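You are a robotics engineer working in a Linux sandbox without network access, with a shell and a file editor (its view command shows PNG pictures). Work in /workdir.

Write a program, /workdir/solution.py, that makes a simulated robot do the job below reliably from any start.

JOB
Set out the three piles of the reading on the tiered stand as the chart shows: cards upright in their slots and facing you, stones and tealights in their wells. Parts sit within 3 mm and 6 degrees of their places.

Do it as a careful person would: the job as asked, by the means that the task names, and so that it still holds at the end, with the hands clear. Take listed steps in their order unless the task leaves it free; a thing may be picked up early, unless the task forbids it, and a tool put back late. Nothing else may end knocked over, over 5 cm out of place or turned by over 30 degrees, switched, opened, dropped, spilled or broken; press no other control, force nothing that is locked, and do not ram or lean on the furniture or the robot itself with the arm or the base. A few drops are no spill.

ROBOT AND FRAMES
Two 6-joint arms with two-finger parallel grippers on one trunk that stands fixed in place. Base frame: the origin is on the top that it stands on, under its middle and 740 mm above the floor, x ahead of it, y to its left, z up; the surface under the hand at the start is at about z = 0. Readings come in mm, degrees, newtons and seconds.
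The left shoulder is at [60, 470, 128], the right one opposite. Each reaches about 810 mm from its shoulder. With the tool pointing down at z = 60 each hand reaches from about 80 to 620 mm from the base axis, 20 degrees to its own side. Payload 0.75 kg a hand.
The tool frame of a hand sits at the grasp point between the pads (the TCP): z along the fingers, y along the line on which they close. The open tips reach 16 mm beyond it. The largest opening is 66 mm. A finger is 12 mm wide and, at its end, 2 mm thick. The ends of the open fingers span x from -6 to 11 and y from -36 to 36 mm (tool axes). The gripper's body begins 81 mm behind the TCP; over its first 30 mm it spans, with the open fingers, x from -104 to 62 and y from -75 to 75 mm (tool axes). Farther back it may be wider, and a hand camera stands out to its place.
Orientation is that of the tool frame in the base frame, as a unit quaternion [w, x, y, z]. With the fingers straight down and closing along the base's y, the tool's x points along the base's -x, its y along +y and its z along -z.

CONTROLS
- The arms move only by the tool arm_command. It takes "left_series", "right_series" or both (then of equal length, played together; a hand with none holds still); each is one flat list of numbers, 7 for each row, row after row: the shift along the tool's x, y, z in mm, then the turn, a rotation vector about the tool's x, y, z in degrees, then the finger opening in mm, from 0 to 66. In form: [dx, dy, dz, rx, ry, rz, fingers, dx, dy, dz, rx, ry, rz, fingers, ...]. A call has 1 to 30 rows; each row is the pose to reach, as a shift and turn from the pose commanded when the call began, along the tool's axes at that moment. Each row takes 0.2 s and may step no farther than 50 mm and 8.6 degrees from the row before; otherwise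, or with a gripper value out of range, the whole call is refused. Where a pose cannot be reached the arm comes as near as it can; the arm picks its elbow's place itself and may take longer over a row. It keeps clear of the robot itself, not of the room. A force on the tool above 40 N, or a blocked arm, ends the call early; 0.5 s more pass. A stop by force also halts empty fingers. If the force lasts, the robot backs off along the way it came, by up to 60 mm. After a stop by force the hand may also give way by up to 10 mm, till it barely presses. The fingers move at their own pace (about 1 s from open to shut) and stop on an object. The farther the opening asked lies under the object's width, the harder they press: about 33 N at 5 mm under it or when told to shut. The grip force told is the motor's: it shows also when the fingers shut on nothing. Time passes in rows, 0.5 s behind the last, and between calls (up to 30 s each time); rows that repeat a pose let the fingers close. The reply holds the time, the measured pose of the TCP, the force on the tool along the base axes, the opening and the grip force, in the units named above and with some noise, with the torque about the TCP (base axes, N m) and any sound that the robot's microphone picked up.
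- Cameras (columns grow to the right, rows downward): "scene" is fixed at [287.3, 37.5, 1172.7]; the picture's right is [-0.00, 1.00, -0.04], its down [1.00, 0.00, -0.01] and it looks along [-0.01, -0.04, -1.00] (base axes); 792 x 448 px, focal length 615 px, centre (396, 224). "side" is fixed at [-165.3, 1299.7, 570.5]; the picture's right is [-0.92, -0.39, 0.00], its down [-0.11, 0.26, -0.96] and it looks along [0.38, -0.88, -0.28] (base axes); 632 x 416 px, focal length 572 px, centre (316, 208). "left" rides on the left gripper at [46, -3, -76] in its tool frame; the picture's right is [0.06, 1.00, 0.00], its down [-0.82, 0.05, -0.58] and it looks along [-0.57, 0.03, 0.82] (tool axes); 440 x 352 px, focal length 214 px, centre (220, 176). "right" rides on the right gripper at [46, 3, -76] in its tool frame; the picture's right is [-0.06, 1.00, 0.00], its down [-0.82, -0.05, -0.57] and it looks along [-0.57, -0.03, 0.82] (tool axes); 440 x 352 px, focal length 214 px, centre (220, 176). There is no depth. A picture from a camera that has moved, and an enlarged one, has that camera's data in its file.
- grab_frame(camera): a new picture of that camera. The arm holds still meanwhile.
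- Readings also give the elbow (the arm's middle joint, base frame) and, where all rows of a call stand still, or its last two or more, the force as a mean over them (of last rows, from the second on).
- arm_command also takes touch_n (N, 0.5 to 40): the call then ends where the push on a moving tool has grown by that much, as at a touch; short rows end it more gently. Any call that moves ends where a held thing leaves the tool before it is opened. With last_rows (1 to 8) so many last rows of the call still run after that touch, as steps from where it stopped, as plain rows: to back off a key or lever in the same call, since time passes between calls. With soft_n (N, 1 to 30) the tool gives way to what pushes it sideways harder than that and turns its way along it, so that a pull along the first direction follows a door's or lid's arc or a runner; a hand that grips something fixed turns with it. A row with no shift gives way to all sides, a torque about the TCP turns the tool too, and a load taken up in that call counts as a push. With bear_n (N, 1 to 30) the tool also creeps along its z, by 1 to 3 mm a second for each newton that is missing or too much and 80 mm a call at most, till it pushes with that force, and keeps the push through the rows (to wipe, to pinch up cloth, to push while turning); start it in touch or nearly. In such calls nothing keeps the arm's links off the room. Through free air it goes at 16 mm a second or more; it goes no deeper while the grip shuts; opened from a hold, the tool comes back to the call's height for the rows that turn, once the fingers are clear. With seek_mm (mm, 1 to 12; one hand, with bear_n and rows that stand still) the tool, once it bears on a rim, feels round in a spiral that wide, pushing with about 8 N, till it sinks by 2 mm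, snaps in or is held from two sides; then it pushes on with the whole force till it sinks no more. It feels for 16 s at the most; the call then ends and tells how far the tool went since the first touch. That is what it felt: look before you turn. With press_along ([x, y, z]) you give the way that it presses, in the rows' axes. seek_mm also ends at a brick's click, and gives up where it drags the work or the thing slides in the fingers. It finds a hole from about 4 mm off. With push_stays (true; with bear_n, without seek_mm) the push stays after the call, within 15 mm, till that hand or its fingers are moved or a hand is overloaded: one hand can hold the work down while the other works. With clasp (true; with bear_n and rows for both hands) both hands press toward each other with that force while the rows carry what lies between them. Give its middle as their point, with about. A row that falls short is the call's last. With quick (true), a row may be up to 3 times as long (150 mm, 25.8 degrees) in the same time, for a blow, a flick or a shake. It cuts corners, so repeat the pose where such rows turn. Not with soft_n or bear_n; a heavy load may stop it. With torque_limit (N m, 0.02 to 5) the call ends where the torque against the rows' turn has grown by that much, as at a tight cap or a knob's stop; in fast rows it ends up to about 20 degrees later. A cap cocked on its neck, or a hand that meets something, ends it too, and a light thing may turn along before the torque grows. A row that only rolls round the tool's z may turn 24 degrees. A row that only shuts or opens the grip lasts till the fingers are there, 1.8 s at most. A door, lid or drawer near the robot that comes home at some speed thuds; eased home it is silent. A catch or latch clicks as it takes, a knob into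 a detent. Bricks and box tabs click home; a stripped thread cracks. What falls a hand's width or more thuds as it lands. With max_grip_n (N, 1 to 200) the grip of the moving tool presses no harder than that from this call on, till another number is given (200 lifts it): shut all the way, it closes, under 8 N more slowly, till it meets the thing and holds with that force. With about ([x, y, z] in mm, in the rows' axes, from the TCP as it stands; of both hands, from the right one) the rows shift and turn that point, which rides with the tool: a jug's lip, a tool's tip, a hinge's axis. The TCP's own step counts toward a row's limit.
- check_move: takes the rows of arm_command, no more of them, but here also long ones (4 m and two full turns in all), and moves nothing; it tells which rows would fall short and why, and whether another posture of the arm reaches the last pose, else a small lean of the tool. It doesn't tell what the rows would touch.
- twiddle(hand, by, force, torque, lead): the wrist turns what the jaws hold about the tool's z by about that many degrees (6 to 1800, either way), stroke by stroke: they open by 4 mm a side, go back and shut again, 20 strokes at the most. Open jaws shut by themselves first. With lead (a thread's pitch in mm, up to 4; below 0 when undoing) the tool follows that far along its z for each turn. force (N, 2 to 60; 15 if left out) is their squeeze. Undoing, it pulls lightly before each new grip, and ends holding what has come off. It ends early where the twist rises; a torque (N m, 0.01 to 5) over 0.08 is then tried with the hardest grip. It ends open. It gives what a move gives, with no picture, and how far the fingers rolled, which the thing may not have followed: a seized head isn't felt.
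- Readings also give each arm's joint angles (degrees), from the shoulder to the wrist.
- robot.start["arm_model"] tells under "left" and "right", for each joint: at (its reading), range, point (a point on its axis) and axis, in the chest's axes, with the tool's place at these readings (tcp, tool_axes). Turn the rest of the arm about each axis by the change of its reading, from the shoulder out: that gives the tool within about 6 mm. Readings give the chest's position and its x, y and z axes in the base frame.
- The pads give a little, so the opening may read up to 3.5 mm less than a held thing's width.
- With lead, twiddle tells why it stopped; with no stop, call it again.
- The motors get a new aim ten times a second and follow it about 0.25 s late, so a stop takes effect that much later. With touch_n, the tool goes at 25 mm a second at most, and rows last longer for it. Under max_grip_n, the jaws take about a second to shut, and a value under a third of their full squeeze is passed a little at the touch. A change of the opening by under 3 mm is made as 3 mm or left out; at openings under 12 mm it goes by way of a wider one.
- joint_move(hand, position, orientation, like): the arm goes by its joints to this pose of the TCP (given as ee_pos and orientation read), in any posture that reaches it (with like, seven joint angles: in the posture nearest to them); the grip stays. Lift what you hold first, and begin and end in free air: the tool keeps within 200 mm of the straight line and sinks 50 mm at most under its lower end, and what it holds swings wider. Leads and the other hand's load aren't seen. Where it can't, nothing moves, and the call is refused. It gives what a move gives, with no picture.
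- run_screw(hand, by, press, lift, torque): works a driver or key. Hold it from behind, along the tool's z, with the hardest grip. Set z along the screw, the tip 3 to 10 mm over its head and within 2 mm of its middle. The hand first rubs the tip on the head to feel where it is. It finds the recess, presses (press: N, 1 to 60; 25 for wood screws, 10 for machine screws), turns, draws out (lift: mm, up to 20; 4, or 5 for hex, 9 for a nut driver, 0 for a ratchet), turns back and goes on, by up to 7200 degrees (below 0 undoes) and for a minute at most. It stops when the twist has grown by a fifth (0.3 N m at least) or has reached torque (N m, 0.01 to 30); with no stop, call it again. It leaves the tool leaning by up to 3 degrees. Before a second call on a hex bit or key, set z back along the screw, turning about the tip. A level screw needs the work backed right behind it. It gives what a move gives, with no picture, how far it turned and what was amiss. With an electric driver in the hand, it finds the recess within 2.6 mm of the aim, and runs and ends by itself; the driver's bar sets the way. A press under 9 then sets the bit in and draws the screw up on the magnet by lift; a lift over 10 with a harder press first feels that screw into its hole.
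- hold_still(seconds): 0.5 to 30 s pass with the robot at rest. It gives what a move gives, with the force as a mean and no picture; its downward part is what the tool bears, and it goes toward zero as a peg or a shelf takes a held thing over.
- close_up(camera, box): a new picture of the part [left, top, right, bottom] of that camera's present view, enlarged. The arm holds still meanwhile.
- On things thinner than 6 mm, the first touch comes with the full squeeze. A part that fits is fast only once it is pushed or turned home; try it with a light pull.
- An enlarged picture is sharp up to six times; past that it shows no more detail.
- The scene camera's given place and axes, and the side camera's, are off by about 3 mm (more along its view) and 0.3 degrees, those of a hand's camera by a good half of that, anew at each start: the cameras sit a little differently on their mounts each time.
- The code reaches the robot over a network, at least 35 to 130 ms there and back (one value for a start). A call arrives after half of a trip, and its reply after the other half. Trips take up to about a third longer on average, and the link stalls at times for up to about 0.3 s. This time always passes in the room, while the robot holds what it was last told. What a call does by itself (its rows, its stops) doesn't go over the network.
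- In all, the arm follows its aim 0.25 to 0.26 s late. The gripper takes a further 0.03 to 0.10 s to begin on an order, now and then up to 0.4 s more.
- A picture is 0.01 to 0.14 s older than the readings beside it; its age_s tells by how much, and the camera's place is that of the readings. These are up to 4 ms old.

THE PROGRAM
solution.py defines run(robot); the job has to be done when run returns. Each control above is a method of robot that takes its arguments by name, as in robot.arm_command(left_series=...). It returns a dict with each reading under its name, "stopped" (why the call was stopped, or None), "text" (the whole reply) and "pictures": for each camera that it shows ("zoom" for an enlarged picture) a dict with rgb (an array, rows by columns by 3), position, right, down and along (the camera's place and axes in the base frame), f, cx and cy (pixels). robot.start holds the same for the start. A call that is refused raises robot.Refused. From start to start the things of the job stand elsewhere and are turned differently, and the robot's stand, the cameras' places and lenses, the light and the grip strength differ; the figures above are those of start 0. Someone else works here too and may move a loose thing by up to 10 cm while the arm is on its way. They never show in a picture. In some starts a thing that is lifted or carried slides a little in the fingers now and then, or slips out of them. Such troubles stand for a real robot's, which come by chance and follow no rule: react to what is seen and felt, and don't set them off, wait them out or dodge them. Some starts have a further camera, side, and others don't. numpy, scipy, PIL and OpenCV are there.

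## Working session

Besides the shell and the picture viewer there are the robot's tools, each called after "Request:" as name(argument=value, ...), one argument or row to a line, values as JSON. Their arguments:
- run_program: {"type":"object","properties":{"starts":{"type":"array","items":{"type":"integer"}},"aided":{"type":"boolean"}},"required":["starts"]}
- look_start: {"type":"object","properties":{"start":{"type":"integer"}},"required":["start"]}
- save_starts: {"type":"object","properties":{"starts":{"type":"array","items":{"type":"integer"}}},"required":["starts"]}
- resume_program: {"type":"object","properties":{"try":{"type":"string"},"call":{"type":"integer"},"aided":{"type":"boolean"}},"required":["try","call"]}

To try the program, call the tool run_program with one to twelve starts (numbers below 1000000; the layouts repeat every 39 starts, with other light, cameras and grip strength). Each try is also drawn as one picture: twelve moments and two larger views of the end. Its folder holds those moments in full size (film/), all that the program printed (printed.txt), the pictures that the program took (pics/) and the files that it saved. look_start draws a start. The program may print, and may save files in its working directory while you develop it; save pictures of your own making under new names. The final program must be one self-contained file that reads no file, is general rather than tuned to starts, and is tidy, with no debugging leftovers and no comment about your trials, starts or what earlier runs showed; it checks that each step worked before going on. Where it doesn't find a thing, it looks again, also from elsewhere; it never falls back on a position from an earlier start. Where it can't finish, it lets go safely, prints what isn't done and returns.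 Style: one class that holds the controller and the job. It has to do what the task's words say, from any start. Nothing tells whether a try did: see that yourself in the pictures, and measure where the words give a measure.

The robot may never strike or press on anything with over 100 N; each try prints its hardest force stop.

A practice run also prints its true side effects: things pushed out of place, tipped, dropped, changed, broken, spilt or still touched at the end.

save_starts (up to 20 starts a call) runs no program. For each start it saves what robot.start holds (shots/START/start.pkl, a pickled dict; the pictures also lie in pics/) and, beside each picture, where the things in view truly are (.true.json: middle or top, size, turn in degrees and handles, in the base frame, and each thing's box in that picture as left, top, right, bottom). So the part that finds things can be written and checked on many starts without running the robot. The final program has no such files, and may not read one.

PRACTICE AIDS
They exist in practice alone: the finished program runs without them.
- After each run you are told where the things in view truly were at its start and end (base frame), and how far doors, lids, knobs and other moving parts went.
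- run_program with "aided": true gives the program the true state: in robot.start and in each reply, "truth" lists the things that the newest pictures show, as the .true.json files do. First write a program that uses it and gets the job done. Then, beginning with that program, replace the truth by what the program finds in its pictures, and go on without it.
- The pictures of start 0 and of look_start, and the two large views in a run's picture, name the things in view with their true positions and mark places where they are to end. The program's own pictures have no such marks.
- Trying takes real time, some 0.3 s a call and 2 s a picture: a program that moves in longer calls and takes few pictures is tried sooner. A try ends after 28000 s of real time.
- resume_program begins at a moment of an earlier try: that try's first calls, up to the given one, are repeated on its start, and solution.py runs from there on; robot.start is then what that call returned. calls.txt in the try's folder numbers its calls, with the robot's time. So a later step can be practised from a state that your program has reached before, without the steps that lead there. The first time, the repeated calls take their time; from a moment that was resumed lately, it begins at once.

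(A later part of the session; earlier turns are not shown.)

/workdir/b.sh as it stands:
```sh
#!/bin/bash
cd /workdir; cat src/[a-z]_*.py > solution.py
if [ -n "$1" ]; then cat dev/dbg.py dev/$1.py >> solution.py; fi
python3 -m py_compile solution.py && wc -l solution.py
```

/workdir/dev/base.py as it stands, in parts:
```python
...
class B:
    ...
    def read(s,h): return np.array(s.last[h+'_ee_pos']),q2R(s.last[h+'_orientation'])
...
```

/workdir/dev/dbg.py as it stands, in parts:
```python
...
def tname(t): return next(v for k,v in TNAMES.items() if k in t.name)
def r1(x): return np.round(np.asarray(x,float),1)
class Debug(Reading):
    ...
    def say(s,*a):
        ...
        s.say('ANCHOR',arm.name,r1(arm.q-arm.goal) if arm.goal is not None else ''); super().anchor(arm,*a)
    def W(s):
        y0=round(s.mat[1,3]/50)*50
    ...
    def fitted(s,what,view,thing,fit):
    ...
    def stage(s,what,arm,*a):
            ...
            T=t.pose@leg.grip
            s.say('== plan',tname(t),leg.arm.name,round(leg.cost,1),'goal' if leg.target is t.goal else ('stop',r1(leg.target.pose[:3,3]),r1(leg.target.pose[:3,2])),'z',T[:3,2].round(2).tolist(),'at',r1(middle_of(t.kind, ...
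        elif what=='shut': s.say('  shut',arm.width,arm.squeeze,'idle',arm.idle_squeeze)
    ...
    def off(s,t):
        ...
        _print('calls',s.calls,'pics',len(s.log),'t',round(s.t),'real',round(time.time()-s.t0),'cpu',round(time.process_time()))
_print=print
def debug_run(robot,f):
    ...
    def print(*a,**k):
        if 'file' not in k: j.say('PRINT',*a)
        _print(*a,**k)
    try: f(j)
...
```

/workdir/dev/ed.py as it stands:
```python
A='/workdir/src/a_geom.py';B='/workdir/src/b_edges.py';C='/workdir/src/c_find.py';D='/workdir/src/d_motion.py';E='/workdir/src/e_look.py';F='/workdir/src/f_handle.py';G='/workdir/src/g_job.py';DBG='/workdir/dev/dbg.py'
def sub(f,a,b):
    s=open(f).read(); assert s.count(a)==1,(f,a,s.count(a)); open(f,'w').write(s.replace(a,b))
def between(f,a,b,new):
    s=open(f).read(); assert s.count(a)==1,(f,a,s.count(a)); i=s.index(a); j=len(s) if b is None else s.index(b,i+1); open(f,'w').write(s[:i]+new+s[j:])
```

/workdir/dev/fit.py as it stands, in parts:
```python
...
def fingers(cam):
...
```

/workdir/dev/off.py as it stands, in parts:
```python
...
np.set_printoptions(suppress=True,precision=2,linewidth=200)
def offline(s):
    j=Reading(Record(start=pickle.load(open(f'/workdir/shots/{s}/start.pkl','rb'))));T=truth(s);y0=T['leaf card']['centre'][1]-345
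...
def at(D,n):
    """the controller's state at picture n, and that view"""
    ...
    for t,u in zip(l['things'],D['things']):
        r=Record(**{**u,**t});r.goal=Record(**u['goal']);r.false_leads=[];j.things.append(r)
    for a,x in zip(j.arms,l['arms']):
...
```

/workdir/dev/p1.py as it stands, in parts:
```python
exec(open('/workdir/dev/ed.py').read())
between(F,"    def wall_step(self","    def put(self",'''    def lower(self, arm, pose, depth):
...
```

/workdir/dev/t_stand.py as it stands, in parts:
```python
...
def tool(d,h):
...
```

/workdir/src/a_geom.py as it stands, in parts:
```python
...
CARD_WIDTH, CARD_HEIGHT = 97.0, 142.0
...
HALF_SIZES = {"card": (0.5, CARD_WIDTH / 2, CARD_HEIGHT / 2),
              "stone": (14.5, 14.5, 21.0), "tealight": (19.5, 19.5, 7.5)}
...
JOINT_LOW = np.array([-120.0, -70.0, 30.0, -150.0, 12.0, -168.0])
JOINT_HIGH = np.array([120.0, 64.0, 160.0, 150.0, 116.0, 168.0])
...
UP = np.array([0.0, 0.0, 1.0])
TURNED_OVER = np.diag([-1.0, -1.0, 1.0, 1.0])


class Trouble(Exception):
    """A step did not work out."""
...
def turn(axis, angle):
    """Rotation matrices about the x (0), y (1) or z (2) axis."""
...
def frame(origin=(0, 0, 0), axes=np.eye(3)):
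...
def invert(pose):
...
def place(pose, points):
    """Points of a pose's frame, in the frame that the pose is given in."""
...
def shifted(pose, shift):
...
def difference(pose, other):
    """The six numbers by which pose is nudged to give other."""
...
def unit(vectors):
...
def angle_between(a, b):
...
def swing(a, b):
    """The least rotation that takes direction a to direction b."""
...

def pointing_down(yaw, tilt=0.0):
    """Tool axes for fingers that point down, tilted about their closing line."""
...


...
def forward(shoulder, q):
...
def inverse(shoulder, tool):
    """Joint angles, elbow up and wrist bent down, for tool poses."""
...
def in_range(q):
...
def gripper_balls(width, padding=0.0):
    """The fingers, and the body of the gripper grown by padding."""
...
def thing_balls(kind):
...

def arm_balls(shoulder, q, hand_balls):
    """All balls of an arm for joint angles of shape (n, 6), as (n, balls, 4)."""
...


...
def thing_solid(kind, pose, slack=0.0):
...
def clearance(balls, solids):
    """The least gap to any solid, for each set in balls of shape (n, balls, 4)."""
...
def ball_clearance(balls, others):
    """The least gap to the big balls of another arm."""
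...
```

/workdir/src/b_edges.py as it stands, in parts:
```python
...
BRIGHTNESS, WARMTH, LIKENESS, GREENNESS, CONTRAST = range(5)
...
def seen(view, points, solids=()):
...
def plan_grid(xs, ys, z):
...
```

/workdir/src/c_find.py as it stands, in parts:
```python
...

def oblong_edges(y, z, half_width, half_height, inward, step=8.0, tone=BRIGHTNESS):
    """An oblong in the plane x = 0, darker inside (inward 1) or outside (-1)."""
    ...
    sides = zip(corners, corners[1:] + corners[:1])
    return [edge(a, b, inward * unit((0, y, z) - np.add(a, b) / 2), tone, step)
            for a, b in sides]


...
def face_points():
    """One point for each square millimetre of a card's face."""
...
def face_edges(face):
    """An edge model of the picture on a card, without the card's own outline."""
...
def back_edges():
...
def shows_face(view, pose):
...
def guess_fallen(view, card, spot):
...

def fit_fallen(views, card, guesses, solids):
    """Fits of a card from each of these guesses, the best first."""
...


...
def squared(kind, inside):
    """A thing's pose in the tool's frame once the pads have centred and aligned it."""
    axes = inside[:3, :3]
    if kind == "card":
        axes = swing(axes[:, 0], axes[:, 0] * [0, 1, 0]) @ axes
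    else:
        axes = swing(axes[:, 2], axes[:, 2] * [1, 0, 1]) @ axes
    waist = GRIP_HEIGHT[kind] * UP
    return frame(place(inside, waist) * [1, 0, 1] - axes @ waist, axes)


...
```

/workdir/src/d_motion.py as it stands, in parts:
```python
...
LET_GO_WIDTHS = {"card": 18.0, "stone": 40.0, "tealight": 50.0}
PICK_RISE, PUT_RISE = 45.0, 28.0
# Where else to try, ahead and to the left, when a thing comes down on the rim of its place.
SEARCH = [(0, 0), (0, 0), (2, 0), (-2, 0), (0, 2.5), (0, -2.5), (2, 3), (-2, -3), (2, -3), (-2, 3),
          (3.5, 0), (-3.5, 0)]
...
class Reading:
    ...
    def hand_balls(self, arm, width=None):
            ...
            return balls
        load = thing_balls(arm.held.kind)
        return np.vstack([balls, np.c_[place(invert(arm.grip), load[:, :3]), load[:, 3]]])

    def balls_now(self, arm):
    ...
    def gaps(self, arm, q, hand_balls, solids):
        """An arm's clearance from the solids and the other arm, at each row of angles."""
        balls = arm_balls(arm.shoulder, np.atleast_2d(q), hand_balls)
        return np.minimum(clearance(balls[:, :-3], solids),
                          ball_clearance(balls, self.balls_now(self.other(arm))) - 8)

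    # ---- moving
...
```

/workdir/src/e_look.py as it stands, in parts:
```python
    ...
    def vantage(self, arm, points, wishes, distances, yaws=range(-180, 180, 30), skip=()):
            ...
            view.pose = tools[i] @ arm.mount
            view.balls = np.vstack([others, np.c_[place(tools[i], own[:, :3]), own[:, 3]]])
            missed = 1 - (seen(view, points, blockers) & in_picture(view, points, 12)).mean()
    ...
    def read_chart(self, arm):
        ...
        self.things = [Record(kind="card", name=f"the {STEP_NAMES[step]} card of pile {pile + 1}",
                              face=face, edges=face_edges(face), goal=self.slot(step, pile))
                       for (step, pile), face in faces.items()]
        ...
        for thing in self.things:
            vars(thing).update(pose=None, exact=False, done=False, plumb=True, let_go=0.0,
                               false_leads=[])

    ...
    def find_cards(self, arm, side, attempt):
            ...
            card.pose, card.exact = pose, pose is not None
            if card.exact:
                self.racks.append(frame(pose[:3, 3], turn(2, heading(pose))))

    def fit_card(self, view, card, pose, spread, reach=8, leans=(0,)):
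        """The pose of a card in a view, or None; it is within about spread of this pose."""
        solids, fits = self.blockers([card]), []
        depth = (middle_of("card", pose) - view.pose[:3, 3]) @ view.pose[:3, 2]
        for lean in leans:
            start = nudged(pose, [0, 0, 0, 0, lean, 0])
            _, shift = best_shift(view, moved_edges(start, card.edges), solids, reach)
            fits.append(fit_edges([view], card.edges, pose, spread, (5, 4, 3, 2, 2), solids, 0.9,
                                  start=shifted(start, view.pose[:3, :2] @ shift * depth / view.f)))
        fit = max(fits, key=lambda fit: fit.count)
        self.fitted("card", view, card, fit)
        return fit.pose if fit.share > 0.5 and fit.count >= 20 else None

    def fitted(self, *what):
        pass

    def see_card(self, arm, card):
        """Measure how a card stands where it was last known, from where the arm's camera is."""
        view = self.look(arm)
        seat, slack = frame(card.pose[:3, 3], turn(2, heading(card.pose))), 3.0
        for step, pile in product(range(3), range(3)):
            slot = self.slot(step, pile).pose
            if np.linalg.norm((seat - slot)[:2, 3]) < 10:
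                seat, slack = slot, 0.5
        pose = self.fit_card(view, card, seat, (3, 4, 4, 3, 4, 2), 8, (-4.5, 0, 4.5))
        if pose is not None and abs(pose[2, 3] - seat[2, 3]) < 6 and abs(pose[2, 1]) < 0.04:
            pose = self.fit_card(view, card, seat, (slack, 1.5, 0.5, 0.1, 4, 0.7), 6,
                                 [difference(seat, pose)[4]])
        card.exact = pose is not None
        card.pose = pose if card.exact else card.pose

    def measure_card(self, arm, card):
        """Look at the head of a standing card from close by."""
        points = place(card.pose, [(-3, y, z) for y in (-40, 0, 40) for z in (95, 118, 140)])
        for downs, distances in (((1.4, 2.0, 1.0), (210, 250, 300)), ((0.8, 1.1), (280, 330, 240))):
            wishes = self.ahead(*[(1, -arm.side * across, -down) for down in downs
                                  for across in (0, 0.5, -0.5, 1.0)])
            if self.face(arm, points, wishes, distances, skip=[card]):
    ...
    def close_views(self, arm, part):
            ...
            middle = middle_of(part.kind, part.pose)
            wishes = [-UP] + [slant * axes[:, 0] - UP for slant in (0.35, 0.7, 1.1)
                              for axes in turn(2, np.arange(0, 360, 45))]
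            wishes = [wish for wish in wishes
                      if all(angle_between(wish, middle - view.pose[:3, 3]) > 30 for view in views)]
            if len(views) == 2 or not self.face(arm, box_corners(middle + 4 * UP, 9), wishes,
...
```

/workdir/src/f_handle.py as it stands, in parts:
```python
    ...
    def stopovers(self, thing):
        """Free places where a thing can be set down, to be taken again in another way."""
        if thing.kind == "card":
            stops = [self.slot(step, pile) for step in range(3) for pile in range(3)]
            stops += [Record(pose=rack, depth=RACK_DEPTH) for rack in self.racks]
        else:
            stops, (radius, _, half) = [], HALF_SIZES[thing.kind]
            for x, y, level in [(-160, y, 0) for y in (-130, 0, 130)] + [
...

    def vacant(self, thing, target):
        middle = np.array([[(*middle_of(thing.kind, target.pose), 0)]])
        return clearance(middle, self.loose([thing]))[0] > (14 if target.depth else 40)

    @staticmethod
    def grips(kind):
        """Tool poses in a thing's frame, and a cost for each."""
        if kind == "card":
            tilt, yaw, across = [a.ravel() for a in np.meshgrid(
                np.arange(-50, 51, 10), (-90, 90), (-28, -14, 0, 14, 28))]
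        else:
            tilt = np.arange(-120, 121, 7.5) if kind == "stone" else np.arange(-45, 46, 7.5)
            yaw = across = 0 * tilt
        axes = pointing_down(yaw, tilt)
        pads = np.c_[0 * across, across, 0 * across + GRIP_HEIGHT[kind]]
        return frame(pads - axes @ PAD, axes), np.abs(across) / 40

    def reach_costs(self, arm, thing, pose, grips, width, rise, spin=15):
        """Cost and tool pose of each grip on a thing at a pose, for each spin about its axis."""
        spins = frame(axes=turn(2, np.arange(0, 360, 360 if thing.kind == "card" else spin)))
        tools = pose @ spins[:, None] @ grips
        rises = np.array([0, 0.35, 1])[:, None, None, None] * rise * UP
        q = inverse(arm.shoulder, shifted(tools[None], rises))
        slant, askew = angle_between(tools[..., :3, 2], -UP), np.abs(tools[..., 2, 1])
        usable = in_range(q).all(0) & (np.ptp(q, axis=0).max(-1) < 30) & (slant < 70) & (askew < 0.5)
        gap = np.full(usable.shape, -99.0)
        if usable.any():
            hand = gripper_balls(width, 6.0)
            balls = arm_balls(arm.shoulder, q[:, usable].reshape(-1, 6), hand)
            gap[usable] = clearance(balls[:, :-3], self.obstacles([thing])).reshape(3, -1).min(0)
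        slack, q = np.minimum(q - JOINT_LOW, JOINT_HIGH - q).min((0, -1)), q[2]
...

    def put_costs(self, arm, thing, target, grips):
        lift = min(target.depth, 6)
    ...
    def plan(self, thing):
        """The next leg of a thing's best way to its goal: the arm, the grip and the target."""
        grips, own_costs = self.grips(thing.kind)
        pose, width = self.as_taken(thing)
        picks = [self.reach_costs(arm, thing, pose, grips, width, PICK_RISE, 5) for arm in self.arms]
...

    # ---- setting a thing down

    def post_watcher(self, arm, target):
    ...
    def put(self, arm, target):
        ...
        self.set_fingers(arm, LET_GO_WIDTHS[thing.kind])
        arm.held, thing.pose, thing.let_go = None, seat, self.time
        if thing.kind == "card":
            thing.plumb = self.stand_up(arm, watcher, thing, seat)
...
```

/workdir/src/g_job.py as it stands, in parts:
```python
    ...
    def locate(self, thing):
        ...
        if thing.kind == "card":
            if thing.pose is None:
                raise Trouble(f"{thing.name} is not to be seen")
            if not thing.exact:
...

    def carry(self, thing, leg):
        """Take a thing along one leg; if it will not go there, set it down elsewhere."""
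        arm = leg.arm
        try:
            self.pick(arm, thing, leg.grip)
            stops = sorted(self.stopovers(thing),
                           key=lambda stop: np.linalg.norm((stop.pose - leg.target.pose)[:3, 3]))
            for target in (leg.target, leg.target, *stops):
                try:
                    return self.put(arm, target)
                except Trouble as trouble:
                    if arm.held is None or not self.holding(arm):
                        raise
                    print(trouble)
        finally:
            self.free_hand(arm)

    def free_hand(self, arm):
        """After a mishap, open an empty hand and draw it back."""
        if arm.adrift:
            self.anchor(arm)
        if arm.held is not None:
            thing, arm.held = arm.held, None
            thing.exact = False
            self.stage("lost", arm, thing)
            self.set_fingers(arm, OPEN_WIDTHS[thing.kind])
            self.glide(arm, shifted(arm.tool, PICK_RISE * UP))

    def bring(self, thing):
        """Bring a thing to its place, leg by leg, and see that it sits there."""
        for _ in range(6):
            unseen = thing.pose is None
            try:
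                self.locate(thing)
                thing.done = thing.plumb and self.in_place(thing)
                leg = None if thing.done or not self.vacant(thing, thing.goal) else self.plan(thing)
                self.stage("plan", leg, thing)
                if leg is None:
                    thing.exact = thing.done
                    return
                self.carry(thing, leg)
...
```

```bash
cd /workdir; cp -r src /tmp/src_before_recovery; cat > /tmp/e.py <<'E'
exec(open('/workdir/dev/ed.py').read())
# ---- geometry
sub(A,'''TURNED_OVER = np.diag([-1.0, -1.0, 1.0, 1.0])
''','''TURNED_OVER = np.diag([-1.0, -1.0, 1.0, 1.0])
''')
sub(A,'''def pointing_down(yaw, tilt=0.0):''','''def fan(axis):
    """Directions about an axis, the nearest to it first."""
    spread = [slant * axes[:, 0] - UP for slant in (0.35, 0.7, 1.1)
              for axes in turn(2, np.arange(0, 360, 45))]
    return np.array([-UP] + spread) @ swing(-UP, axis).T


def pointing_down(yaw, tilt=0.0):''')
sub(A,'''def arm_balls(shoulder, q, hand_balls):''','''def moved_balls(pose, balls):
    return np.c_[place(pose, balls[:, :3]), balls[:, 3]]


def arm_balls(shoulder, q, hand_balls):''')
sub(C,'''def oblong_edges(y, z, half_width, half_height, inward, step=8.0, tone=BRIGHTNESS):''','''def oblong_edges(y, z, half_width, half_height, inward, step=8.0):''')
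sub(C,'''unit((0, y, z) - np.add(a, b) / 2), tone, step)''','''unit((0, y, z) - np.add(a, b) / 2), BRIGHTNESS, step)''')
sub(C,'''    axes = inside[:3, :3]
    if kind == "card":
        axes = swing(axes[:, 0], axes[:, 0] * [0, 1, 0]) @ axes
    else:
        axes = swing(axes[:, 2], axes[:, 2] * [1, 0, 1]) @ axes
    waist = GRIP_HEIGHT[kind] * UP
''','''    axes, waist = inside[:3, :3], GRIP_HEIGHT[kind] * UP
    if kind == "card":
        axes = swing(axes[:, 0], axes[:, 0] * [0, 1, 0]) @ axes
        waist = place(invert(inside), PAD) * [0, 1, 1]
    else:
        axes = swing(axes[:, 2], axes[:, 2] * [1, 0, 1]) @ axes
''')
sub(C,'''def fit_fallen(views, card, guesses, solids):''','''def edge_grips(slant):
    """Tool poses, in a card's frame, that take it by its rim with the fingers at a slant."""
    half = np.array([CARD_WIDTH, CARD_HEIGHT]) / 2 - (13 - slant / 10)
    pads = [(90 * side, share * half[side % 2], half[1 - side % 2]) for side in range(4)
            for share in np.linspace(-1, 1, 5 + 2 * (side % 2))]
    side, along, out, angle, flip, slant = np.transpose([
        (*pad, *rest) for pad in pads for rest in product((-45, -22, 0, 22, 45), (-90, 90),
                                                          {-slant, slant})])
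    return (frame(CARD_HEIGHT / 2 * UP, turn(0, side))
            @ frame(np.c_[0 * out, along, out], pointing_down(flip, angle) @ turn(0, slant))
            @ frame(-PAD))


def fit_fallen(views, card, guesses, solids):''')
# ---- motion
sub(D,'''        load = thing_balls(arm.held.kind)
        return np.vstack([balls, np.c_[place(invert(arm.grip), load[:, :3]), load[:, 3]]])
''','''        return np.vstack([balls, moved_balls(invert(arm.grip), thing_balls(arm.held.kind))])
''')
sub(D,'''        balls = arm_balls(arm.shoulder, np.atleast_2d(q), hand_balls)
        return np.minimum(clearance(balls[:, :-3], solids),
                          ball_clearance(balls, self.balls_now(self.other(arm))) - 8)
''','''        balls, other = arm_balls(arm.shoulder, np.atleast_2d(q), hand_balls), self.other(arm)
        if other.held is not None:
            solids = solids + [thing_solid(other.held.kind, other.tool @ invert(other.grip))]
        return np.minimum(clearance(balls[:, :-3], solids),
                          ball_clearance(balls, self.balls_now(other)) - 8)
''')
sub(D,'''PICK_RISE, PUT_RISE = 45.0, 28.0
''','''PICK_RISE, PUT_RISE = 45.0, 28.0
HAND_OVER_WIDTH = 26.0
''')
# ---- looking
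sub(E,'''np.vstack([others, np.c_[place(tools[i], own[:, :3]), own[:, 3]]])''','''np.vstack([others, moved_balls(tools[i], own)])''')
sub(E,'''face=face, edges=face_edges(face), goal=self.slot(step, pile))''','''face=face, edges=face_edges(face), back_edges=back_edges(),
                              goal=self.slot(step, pile))''')
sub(E,'''            vars(thing).update(pose=None, exact=False, done=False, plumb=True, let_go=0.0,
                               false_leads=[])''','''            vars(thing).update(pose=None, exact=False, done=False, plumb=True, fallen=False,
                               let_go=0.0, lost_at=self.stand[:3, 3], false_leads=[])''')
sub(E,'''            wishes = [-UP] + [slant * axes[:, 0] - UP for slant in (0.35, 0.7, 1.1)
                              for axes in turn(2, np.arange(0, 360, 45))]
            wishes = [wish for wish in wishes
''','''            wishes = [wish for wish in fan(-UP)
''')
sub(E,'''        """Look at the head of a standing card from close by."""
''','''        """Look at the head of a standing card from close by; whether it is there."""
        self.park(self.other(arm))
        card.exact = False
''')
sub(E,'''            if card.exact:
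                return
        raise Trouble(f"{card.name} is not where it was")
''','''            if card.exact:
                break
        return card.exact

    # ---- finding a card that has fallen

    def fallen_fits(self, views, card, spot, guesses=()):
        """A card's best fits in some views of a spot, but not where other cards are."""
        self.classify(views[0])
        others = [middle_of("card", other.pose) for other in self.things
                  if other.kind == "card" and other.pose is not None and other is not card]
        fits = fit_fallen(views, card, [*guesses, *guess_fallen(views[0], card, spot)],
                          self.blockers([card]))
        return [fit for fit in fits if -15 < middle_of("card", fit.pose)[2] < 450 and all(
            np.linalg.norm(middle_of("card", fit.pose) - other) > 12 for other in others)][:3]

    def measure_fallen(self, arm, card):
        """Look at a fallen card from above and from close by; whether it is there."""
        for each in self.arms:
            self.park(each)
        views, fits = [], [Record(pose=card.pose, share=0.0)]
        for camera in (None, arm, arm):
            pose, middle = card.pose, middle_of("card", card.pose)
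            points = place(pose, box_corners(CARD_HEIGHT / 2 * UP, (0, 44, 66)))
            inward = -pose[:3, 0] * np.sign(pose[2, 0] - 0.3 * pose[0, 0] + 1e-9)
            wishes = [wish for wish in fan(inward - 0.8 * UP) if all(
                angle_between(wish, middle - view.pose[:3, 3]) > 25 for view in views[:-1])]
            if camera is None or self.face(arm, np.vstack([points, (points + middle) / 2]) + 4 * UP,
                                           wishes, (270, 320, 370), skip=[card]):
                views.insert(0, self.zoom(camera, box_corners(middle, (85, 85, 30)), 2.5 if camera
                                          is None else 1.5))
                fits = self.fallen_fits(views, card, middle, [fit.pose for fit in fits]) or fits
                if fits[0].share > 0.5 and fits[0].count > 100:
                    card.pose = fits[0].pose
        self.fitted("fallen", views[0], card, fits[0])
        card.exact = len(views) > 1 and fits[0].share > 0.55 and fits[0].count > 200
        return card.exact

    def search_card(self, card):
        """Look for a card about where it was lost, then farther off; whether it is found."""
        spots = sorted(place(self.mat, plan_grid((-170, 0, 170), range(-500, 501, 200), 60.0))
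                       .reshape(-1, 3), key=lambda spot: np.linalg.norm(spot - card.lost_at))
        near = np.r_[card.lost_at[:2], 60.0]
        slants = [(0, 0), (0.8, 0), (0, 0.8), (-0.5, 0.3), (0.3, -0.6)]
        for spot, slant in ([(near, None), (near, slants[0]), (near, slants[1])]
                            + list(product(spots[:8], [None])) + list(product([near], slants[2:]))
                            + list(product(spots[8:], [None]))
                            + list(product(spots[:4], slants[:2]))):
            arm, card.pose = self.nearest_arm(frame(spot)), None
            self.park(self.other(arm))
            if slant is None:
                self.park(arm)
                view = self.zoom(None, box_corners(spot, (170, 170, 0)))
            elif self.face(arm, box_corners(spot + 60 * UP, (40, 40, 0)),
                           fan(self.ahead((slant[0], -arm.side * slant[1], -1))[0]), (330, 380)):
                view = self.look(arm)
            else:
                continue
            for fit in self.fallen_fits([view], card, spot)[:1]:
                self.fitted("lead", view, card, fit)
                if fit.share > 0.4 and fit.count > 80 and all(
                        np.linalg.norm(difference(lead, fit.pose)) > 15 for lead in card.false_leads):
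                    card.pose = fit.pose
                    if self.measure_fallen(self.nearest_arm(card.pose), card):
                        return True
                    card.false_leads.append(fit.pose)
        card.pose, card.false_leads = None, []
        return False

    def find_card(self, card):
        """Find out where a card is: where it was, in its slot, or fallen."""
        if card.pose is not None and card.fallen:
            if self.measure_fallen(self.nearest_arm(card.pose), card):
                return
        elif card.pose is not None:
            for pose in [card.pose] + [card.goal.pose] * int(self.vacant(card, card.goal)):
                card.pose = pose
                if self.measure_card(self.nearest_arm(pose), card):
                    return
        if not self.search_card(card):
            raise Trouble(f"{card.name} is not to be seen")
        misses = [difference(seat.pose, card.pose) for seat in self.stopovers(card)]
        card.fallen = all(np.linalg.norm(miss[:3]) > 8 or np.linalg.norm(miss[3:]) > 7
                          for miss in misses)
''')
# ---- handling
between(F,'    def vacant(self','    @staticmethod\n    def grips','''    def vacant(self, thing, target):
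        balls = moved_balls(target.pose, thing_balls(thing.kind))
        return clearance(balls[None], self.loose([thing]))[0] > (8 if target.depth else 24)

''')
between(F,'    def reach_costs(self','    def put_costs','''    @staticmethod
    def way_costs(arm, tools, hand, solids, wanted=True):
        """What it costs an arm to take each of some ways, given as tool poses by steps."""
        q = inverse(arm.shoulder, tools)
        usable = wanted & in_range(q).all(0) & (np.ptp(q, axis=0).max(-1) < 30)
        gap = np.full(usable.shape, -99.0)
        if usable.any():
            balls = arm_balls(arm.shoulder, q[:, usable].reshape(-1, 6), hand)
            gap[usable] = clearance(balls[:, :-3], solids).reshape(len(q), -1).min(0)
        slack, q = np.minimum(q - JOINT_LOW, JOINT_HIGH - q).min((0, -1)), q[-1]
        cost = (np.maximum(0, 7 - gap) ** 2 / 6 + 20 * (gap < 0.8) + 4 * np.maximum(0, 4 - slack)
                + np.maximum(0, 55 - q[..., 2]) ** 2 / 300 + np.maximum(0, 40 - q[..., 4]) / 12
                + (q[..., 3] / 90) ** 2 + (q[..., 5] / 170) ** 6)
        return np.where(gap > -4.5, cost, np.inf)

    def reach_costs(self, arm, thing, pose, grips, width, rise, spin=15):
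        """Cost and tool pose of each grip on a thing at a pose, for each spin about its axis."""
        spins = frame(axes=turn(2, np.arange(0, 360, 360 if thing.kind == "card" else spin)))
        tools = pose @ spins[:, None] @ grips
        ways = np.array([shifted(tools, share * rise * UP) for share in (0, 0.35, 1)])
        slant, askew = angle_between(tools[..., :3, 2], -UP), np.abs(tools[..., 2, 1])
        costs = self.way_costs(arm, ways, gripper_balls(width, 6.0), self.obstacles([thing]),
                               (slant < 70) & (askew < 0.5))
        return costs + 8 * askew + (slant / 48) ** 2, tools

''')
sub(F,'''        grips, own_costs = self.grips(thing.kind)
        pose, width''','''        if thing.fallen:
            return self.plan_pick_up(thing, self.arms)
        grips, own_costs = self.grips(thing.kind)
        pose, width''')
sub(F,'''        if thing.kind == "card":
            self.measure_card(arm, thing)
''','''        if thing.kind == "card" and not self.measure_card(arm, thing):
            raise Trouble(f"{thing.name} is not where it was")
''')
sub(F,'''    # ---- setting a thing down
''','''    # ---- picking up a card that has fallen

    def plan_pick_up(self, card, arms):
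        """The best way to get the fingers round a fallen card's rim, or None."""
        legs, solids = [], self.obstacles([card]) + [thing_solid("card", card.pose)]
        for arm, slant in product(arms, (0, 14, 27, 40)):
            grips, width = edge_grips(slant), 18 + 0.25 * slant
            tools = card.pose @ grips
            ways = np.array([tools @ frame(-back * UP) for back in (0, 15, PICK_RISE)])
            lifted = inverse(arm.shoulder, shifted(tools, (PICK_RISE + 2 * slant) * UP))
            costs = self.way_costs(arm, ways, gripper_balls(width, 6.0), solids, in_range(lifted))
            legs.append(Record(cost=costs.min() + (slant / 14) ** 2, arm=arm, target=card.goal,
                               grip=grips[costs.argmin()], width=width, slant=slant))
        best = min(legs, key=lambda leg: leg.cost)
        return best if np.isfinite(best.cost) else None

    def reach_in(self, arm, card, tool, width):
        """Put the fingers round a card's rim from the side, and shut them."""
        self.travel(arm, inverse(arm.shoulder, tool @ frame(-PICK_RISE * UP)), width)
        self.glide(arm, tool, 6.0)
        inside = invert(arm.tool) @ card.pose
        self.set_fingers(arm, 0.0)
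        arm.held, arm.grip = card, invert(squared("card", inside))
        self.stage("shut", arm)

    def pick_up(self, arm, card):
        """Take a fallen card and lift it clear, the way that has most room."""
        leg = self.measure_fallen(arm, card) and self.plan_pick_up(card, [arm])
        card.exact = False
        if not leg:
            raise Trouble(f"{card.name} does not lie as it did")
        self.stage("plan", leg, card)
        self.reach_in(arm, card, card.pose @ leg.grip, leg.width)
        self.relax(arm)
        steps = (PICK_RISE + 2 * leg.slant) * unit(-fan(-UP)) + 15 * UP
        ways = np.array([shifted(arm.tool, share * steps) for share in (0.3, 0.6, 1)])
        load = moved_balls(invert(arm.tool) @ card.pose, thing_balls("card"))
        costs = self.way_costs(arm, ways, np.vstack([gripper_balls(0.0), load]), self.obstacles())
        self.glide(arm, ways[-1, (costs + 0.1 * np.arange(len(costs))).argmin()], 8.0)
        if not self.holding(arm):
            raise Trouble(f"the fingers have missed {card.name}")

    def airy_poses(self, arm, low, high):
        """Poses for an arm's load, in a box of the stand's frame, and a cost for each."""
        middles = place(self.stand, self.random.uniform(low, high, (6000, 3)))
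        poses = (frame(middles, Rotation.random(6000, random_state=self.random).as_matrix())
                 @ frame(-HALF_SIZES[arm.held.kind][2] * UP))
        hand = self.hand_balls(arm) + [0, 0, 0, 12]
        costs = self.way_costs(arm, (poses @ arm.grip)[None], hand, self.obstacles())
        order = np.argsort(costs)[:(costs < 15).sum()]
        return poses[order], costs[order]

    def check_grip(self, arm):
        """Show a card's face to the scene camera, to see how it lies in the fingers."""
        card, eye = arm.held, self.scene_pose[:3, 3]
        self.park(self.other(arm))
        view = self.view(self.robot.start["pictures"]["scene"], None)
        face = face_points()[::20, ::16].reshape(-1, 3)
        for _ in range(3):
            poses, costs = self.airy_poses(arm, (-130, -150, 250), (0, 150, 380))
            costs += (angle_between(-poses[:, :3, 0], eye - poses[:, :3, 3]) / 20) ** 2
            q = inverse(arm.shoulder, poses @ arm.grip)
            best = np.argsort(costs)[:40]
            for i, balls in zip(best, arm_balls(arm.shoulder, q[best], gripper_balls(0.0))):
                view.balls = np.vstack([balls, self.balls_now(self.other(arm))])
                costs[i] += 20 * (1 - seen(view, place(poses[i], face)).mean())
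            if not len(best):
                continue
            self.travel(arm, q[best[costs[best].argmin()]])
            middle = middle_of("card", arm.tool @ invert(arm.grip))
            close = self.zoom(None, box_corners(middle, 90))
            for fit in self.fallen_fits([close], card, middle, [arm.tool @ invert(arm.grip)])[:1]:
                self.fitted("held", close, card, fit)
                if fit.share > 0.55 and fit.count > 120 and shows_face(close, fit.pose):
                    inside = invert(arm.tool) @ fit.pose
                    ray = middle_of("card", inside) - place(invert(arm.tool), eye)
                    inside = shifted(inside, -ray * middle_of("card", inside)[1] / ray[1])
                    arm.grip = invert(squared("card", inside))
                    return
        raise Trouble(f"{card.name} is not to be seen in the hand")

    def errand_costs(self, arm, card, grips):
        """What it costs to set a card down somewhere, with each of these grips."""
        costs = [self.put_costs(arm, card, stop, grips)[0][0]
                 + STOPOVER_COST * (np.linalg.norm(stop.pose - card.goal.pose) > 9)
                 for stop in self.stopovers(card)]
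        by_head = (grips @ np.r_[PAD, 1])[:, 2] > CARD_HEIGHT - 22
        return np.where(by_head, np.min(costs, axis=0, initial=np.inf), np.inf)

    def hand_over(self, giver):
        """Pass a card to the other hand, which takes it by the head if it can."""
        card, taker, grips = giver.held, self.other(giver), edge_grips(0)
        hand, meetings = gripper_balls(HAND_OVER_WIDTH, 6.0), []
        given = moved_balls(giver.grip, hand)
        balls = np.array([moved_balls(grip, hand) for grip in grips])
        apart = np.linalg.norm(balls[:, :, None, :3] - given[:, :3], axis=-1)
        gaps = np.minimum((apart - balls[..., 3:] - given[:, 3]).min((1, 2)),
                          2 * clearance(balls, [thing_solid("card", frame())]))
        grip_costs = (np.minimum(self.errand_costs(taker, card, grips), 40)
                      + np.maximum(0, 24 - gaps) ** 2 / 3)
        poses, pose_costs = self.airy_poses(giver, (-130, -120, 250), (20, 120, 400))
        for i in np.argsort(grip_costs)[:np.clip((gaps > 12).sum(), 0, 30)]:
            ways = np.array([poses @ grips[i] @ frame(-back * UP) for back in (0, PICK_RISE)])
            costs = grip_costs[i] + pose_costs + self.way_costs(taker, ways, hand + [0, 0, 0, 12],
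                                                                self.obstacles())
            meetings += [(costs[k], poses[k], grips[i]) for k in np.argsort(costs)[:5]
                         if np.isfinite(costs[k])]
        for _, pose, grip in sorted(meetings, key=lambda meeting: meeting[0]):
            q = [inverse(arm.shoulder, (pose @ its)[None]) for arm, its in
                 ((giver, giver.grip), (taker, grip))]
            back = inverse(giver.shoulder, pose @ giver.grip @ frame(-PICK_RISE * UP))
            if in_range(back) and ball_clearance(arm_balls(giver.shoulder, q[0], hand),
                                                 arm_balls(taker.shoulder, q[1], hand)[0]) > 14:
                break
        else:
            raise Trouble(f"there is no way to pass {card.name} from hand to hand")
        self.travel(giver, q[0][0])
        card.pose = giver.tool @ invert(giver.grip)
        self.reach_in(taker, card, card.pose @ grip, HAND_OVER_WIDTH)
        if not self.holding(taker):
            raise Trouble(f"the fingers have missed {card.name}")
        self.set_fingers(giver, HAND_OVER_WIDTH)
        giver.held = None
        self.glide(giver, forward(giver.shoulder, giver.goal) @ frame(-PICK_RISE * UP), 8.0)
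        return taker

    def regrip(self, arm):
        """Pass a card between the hands till one holds it fit to be set down; that arm."""
        for _ in range(3):
            self.check_grip(arm)
            if self.errand_costs(arm, arm.held, arm.grip[None])[0] < 20:
                arm.held.fallen = False
                return arm
            arm = self.hand_over(arm)
        raise Trouble(f"{arm.held.name} cannot be taken by its head")

    # ---- setting a thing down
''')
# ---- job
between(G,'        if thing.kind == "card":\n            if thing.pose is None:','        if thing.pose is None:\n            for arm','''        if thing.kind == "card":
            if not thing.exact:
                self.find_card(thing)
            return
''')
between(G,'    def carry(self','    def bring','''    def carry(self, thing, leg):
        """Take a thing along one leg; if it will not go there, set it down elsewhere."""
        arm = leg.arm
        try:
            if thing.fallen:
                self.pick_up(arm, thing)
                arm = self.regrip(arm)
            else:
                self.pick(arm, thing, leg.grip)
            stops = sorted(self.stopovers(thing),
                           key=lambda stop: np.linalg.norm((stop.pose - leg.target.pose)[:3, 3]))
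            for target in [leg.target] * 2 * int(self.vacant(thing, leg.target)) + stops:
                try:
                    return self.put(arm, target)
                except Trouble as trouble:
                    if arm.held is None or not self.holding(arm):
                        raise
                    print(trouble)
        finally:
            for arm in sorted(self.arms, key=lambda arm: arm.held is None or self.holding(arm)):
                self.free_hand(arm)

    def free_hand(self, arm):
        """After a mishap, open a hand and draw it back.  A load is first brought down low."""
        if arm.adrift:
            self.anchor(arm)
        if arm.held is None:
            return
        thing = arm.held
        try:
            if self.holding(arm):
                poses, _ = self.airy_poses(arm, (-200, -200, 10), (-130, 200, 70))
                for pose in sorted(poses, key=lambda pose: middle_of(thing.kind, pose)[2])[:1]:
                    self.travel(arm, inverse(arm.shoulder, pose @ arm.grip))
        finally:
            arm.held, thing.exact = None, False
            thing.lost_at = middle_of(thing.kind, arm.tool @ invert(arm.grip))
            self.stage("lost", arm, thing)
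            self.set_fingers(arm, OPEN_WIDTHS[thing.kind])
            self.glide(arm, arm.tool @ frame(-PICK_RISE * UP))

''')
sub(G,'''                leg = None if thing.done or not self.vacant(thing, thing.goal) else self.plan(thing)
''','''                ready = not thing.done and (thing.fallen or self.vacant(thing, thing.goal))
                leg = self.plan(thing) if ready else None
''')
sub(F,'''        arm.held, thing.pose, thing.let_go = None, seat, self.time
''','''        arm.held, thing.pose, thing.let_go, thing.lost_at = None, seat, self.time, seat[:3, 3]
''')
E
python3 /tmp/e.py; ./b.sh; sed -i "s/r.false_leads=\[\];j.things/r.false_leads=[];r.fallen=False;r.back_edges=BE;j.things/; s/^def offline/BE=back_edges()\ndef offline/" dev/off.py
cat > dev/t37.py <<'E'
exec(open('/workdir/dev/off.py').read())
ex=pickle.load(open('/workdir/dev/fallen.pkl','rb')); fit={**pickle.load(open('/workdir/dev/fallen_fit0.pkl','rb')),**pickle.load(open('/workdir/dev/fallen_fit19.pkl','rb'))}; last=None
for k in eval(sys.argv[1]):
    if k in (2,18,35,24,36): continue
    run,i,n,t=ex[k]
    if run!=last: D=load(run); last=run
    j,v=at(D,i); card=next(c for c in j.things if tname(c)==n); card.pose=fit[k,0]; card.fallen=True
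    t0=time.time(); l=j.plan(card); s=f"{k} {middle_of('card',card.pose).round().astype(int)} t{angle_between(card.pose[:3,2],UP):.0f}"
    if l is None: print(s,'NONE'); continue
    T=card.pose@l.grip; g=clearance(arm_balls(l.arm.shoulder,inverse(l.arm.shoulder,T[None]),gripper_balls(l.width,6.))[:,:-3],j.obstacles([card]))[0]
    print(s,l.arm.name[0],f'c{l.cost:.0f} b{l.slant} gap{g:.0f} pad',place(l.grip,PAD)[1:].round().astype(int),'down',round(angle_between(T[:3,2],-UP)),round(time.time()-t0,1))
E
python3 dev/t37.py "range(37)"
```

```text
2424 solution.py
0 [399 200  53] t90 l c0 b0 gap8 pad [-36 129] down 32 0.1
1 [301 299  66] t38 l c0 b0 gap11 pad [-36 129] down 38 0.1
3 [465 -43  32] t81 l c40 b40 gap-0 pad [ 40 112] down 50 0.1
4 [430 -80  69] t112 r c5 b27 gap7 pad [-38  51] down 65 0.1
5 [459  97  30] t75 l c48 b40 gap-4 pad [39 50] down 46 0.1
6 [285  29  65] t62 l c6 b27 gap9 pad [ 38 111] down 70 0.1
7 [258 -82  46] t76 r c37 b40 gap-0 pad [-40 112] down 60 0.1
8 [438  68  53] t121 r c9 b40 gap6 pad [ 40 133] down 42 0.1
9 [ 261 -195   43] t74 r c4 b27 gap7 pad [38 71] down 48 0.1
10 [ 464 -100   38] t70 l c15 b40 gap1 pad [40 92] down 54 0.1
11 [371 281  61] t137 l c0 b0 gap17 pad [35 13] down 59 0.1
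12 [305 142  97] t26 l c0 b0 gap7 pad [ 36 129] down 34 0.1
13 [468 186  29] t90 NONE
14 [ 450 -281   26] t81 r c4 b27 gap8 pad [-38  71] down 49 0.1
15 [ 331 -243   26] t90 r c14 b40 gap2 pad [-40 112] down 45 0.1
16 [ 339 -342   86] t33 r c1 b0 gap5 pad [-36  32] down 54 0.1
17 [300  -8  60] t63 l c48 b40 gap-3 pad [ 40 112] down 71 0.1
19 [ 439 -281   27] t72 r c4 b27 gap8 pad [-38 132] down 60 0.1
20 [ 312 -121   99] t20 l c2 b14 gap6 pad [ 37 111] down 43 0.1
21 [274 -44  77] t46 r c4 b14 gap4 pad [-37  71] down 65 0.1
22 [255 327  28] t90 l c13 b40 gap2 pad [-40   9] down 50 0.1
23 [152 286  16] t81 l c41 b40 gap-2 pad [-40  50] down 41 0.1
25 [403 -41  70] t149 l c4 b27 gap6 pad [-38  10] down 39 0.1
26 [ 407 -229   17] t82 r c37 b40 gap0 pad [ 20 133] down 42 0.1
27 [412 226  40] t90 l c0 b0 gap28 pad [35 13] down 55 0.1
28 [428   5  52] t45 r c36 b27 gap-1 pad [ 38 132] down 26 0.1
29 [ 214 -242   22] t75 r c38 b40 gap-0 pad [ 20 133] down 35 0.1
30 [278  55  56] t67 l c10 b40 gap5 pad [-40  71] down 46 0.1
31 [265 112  50] t73 l c38 b40 gap-0 pad [40 71] down 51 0.1
32 [297  58  60] t117 l c39 b40 gap-1 pad [40 92] down 46 0.1
33 [318 246  26] t90 l c38 b40 gap-1 pad [-20 133] down 49 0.1
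34 [ 315 -323   49] t54 r c6 b27 gap3 pad [-38  91] down 56 0.1
```

```bash
cd /workdir; cat >> dev/t37.py <<'E'
    if l.cost>12:
        B=arm_balls(l.arm.shoulder,inverse(l.arm.shoulder,T[None]),gripper_balls(l.width,6.))[0,:-3]; H=gripper_balls(l.width,6.); obs=j.obstacles([card])
        g=clearance(B[:,None],obs); fin=np.flatnonzero(g[:48]==g[:48].min())[0]; bod=48+g[48:].argmin()
        print('     finger',H[fin,:3].round(),round(g[fin]),'z',round(B[fin,2]),' body',H[bod,:3] if bod<len(H) else 'arm',round(g[bod]),'card',round(clearance(B[None],[thing_solid('card',card.pose)])[0]))
E
python3 dev/t37.py "[3,5,7,17,23,26,28,29,31,32,33]"; python3 dev/t36.py "[13]" >/dev/null
```

```text
3 [465 -43  32] t81 l c40 b40 gap-0 pad [ 40 112] down 50 0.1
     finger [ 12.  26. -42.] 4 z 53  body [ -95.   12. -101.] 0 card 5
5 [459  97  30] t75 l c48 b40 gap-4 pad [39 50] down 46 0.1
     finger [ 6. 16. 14.] -2 z 9  body [   0.    0. -195.] -4 card 5
7 [258 -82  46] t76 r c37 b40 gap-0 pad [-40 112] down 60 0.2
     finger [-4. 16. 14.] 1 z 41  body [  8.  62. -84.] 0 card 0
17 [300  -8  60] t63 l c48 b40 gap-3 pad [ 40 112] down 71 0.1
     finger [  6. -16.  14.] -3 z 65  body [ -8. -62. -84.] -3 card 0
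23 [152 286  16] t81 l c41 b40 gap-2 pad [-40  50] down 41 0.1
     finger [ -6. -19.  -4.] -2 z 12  body [  8. -62. -84.] 1 card 0
26 [ 407 -229   17] t82 r c37 b40 gap0 pad [ 20 133] down 42 0.1
     finger [ 6. 16. 14.] 0 z 11  body [ -8.  62. -84.] 11 card 6
28 [428   5  52] t45 r c36 b27 gap-1 pad [ 38 132] down 26 0.1
     finger [ 6. 14. 14.] -1 z 83  body [ -66.  -12. -101.] 6 card 5
29 [ 214 -242   22] t75 r c38 b40 gap-0 pad [ 20 133] down 35 0.1
     finger [ -9. -23. -27.] 0 z 53  body [   0.    0. -150.] 5 card 6
31 [265 112  50] t73 l c38 b40 gap-0 pad [40 71] down 51 0.1
     finger [ 6. 16. 14.] 0 z 34  body [ 53.   0. -78.] 20 card 6
32 [297  58  60] t117 l c39 b40 gap-1 pad [40 92] down 46 0.1
     finger [ 6. 16. 14.] -1 z 34  body [  8.  62. -84.] 4 card 5
33 [318 246  26] t90 l c38 b40 gap-1 pad [-20 133] down 49 0.1
     finger [-4. 16. 14.] -1 z 10  body [  8.  37. -84.] 18 card 5
```

```bash
cd /workdir; cat > /tmp/e.py <<'E'
exec(open('/workdir/dev/ed.py').read())
sub(E,'[Record(pose=card.pose, share=0.0)]','[Record(pose=card.pose, share=0.0, count=0)]')
sub(DBG,"""            s.say('== plan',""","""            if t.fallen: s.say('== pickup',tname(t),leg.arm.name,round(leg.cost,1),'slant',leg.slant,'pad',r1(place(leg.grip,PAD)[1:]),'z',T[:3,2].round(2).tolist(),'at',r1(middle_of('card',t.pose)),'tilt',round(angle_between(t.pose[:3,2],UP))); return
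            s.say('== plan',""")
sub(DBG,"""    def W(s):""","""    def hand_over(s,giver):
        s.say('== hand_over from',giver.name,'pad',r1(place(giver.grip,PAD)[1:])); t=super().hand_over(giver); s.say('   now pad',r1(place(t.grip,PAD)[1:])); return t
    def check_grip(s,arm):
        g=arm.grip; super().check_grip(arm); s.say('== grip changed by',r1(difference(invert(g)@frame(place(g,PAD)),invert(arm.grip)@frame(place(g,PAD)))))
    def W(s):""")
E
python3 /tmp/e.py; cat > dev/exp6.py <<'E'
def install_drops(j,rng):
    """j.drop=True makes the next plain carry lose its load somewhere on the way"""
    send=j.send; j.drop=False; j.lifted=False
    def send2(arm,poses,widths=None):
        if j.drop and arm.held is not None and widths is None and len(poses)>9 and j.lifted:
            k=int(rng.integers(1,len(poses))); j.drop=False
            poses=poses[:k+2]; w=[0.0]*(k-1)+[14.0]*3
            try: send(arm,poses,w[:len(poses)])
            except Trouble: pass
            j.set_fingers(arm,0.0) if not arm.adrift else None
            for e in j.arms: j.assume_command(e); e.adrift=True
            j.say('== DROPPED at',r1(arm.tool[:3,3]))
            raise Trouble("dropped on purpose")
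        return send(arm,poses,widths)
    j.send=send2; pk=j.pick
    def pick(*a):
        j.lifted=False; pk(*a); j.lifted=True
    j.pick=pick
PARTS,DROPS,CARDS,LIMIT=False,3,3,900
def exp(j):
    j.limit=LIMIT
    rng=np.random.default_rng(int(abs(j.robot.start['left_ee_pos'][0])*10))
    j.survey(); install_drops(j,rng)
    if PARTS:
        for t in j.in_turn():
            if t.kind!='card': j.bring(t)
    cards=[t for t in j.in_turn() if t.kind=='card']
    cards=[cards[i] for i in sorted(rng.choice(9,CARDS,replace=False))]
    drops=set(rng.choice(CARDS,DROPS,replace=False))
    for n,c in enumerate(cards):
        j.drop=n in drops; j.bring(c)
        if n in drops: j.say('== RESULT',tname(c),c.done); _print('RESULT',tname(c),c.done)
    for a in j.arms: j.park(a)
def run(robot):
    debug_run(robot,exp)
E
sed -i 's/^        _print(\*a,\*\*k)$/        if "file" in k or not QUIET: _print(*a,**k)/; s/^_print=print/_print=print; QUIET=True/' dev/dbg.py; ./b.sh exp6
```

```text
2548 solution.py
```

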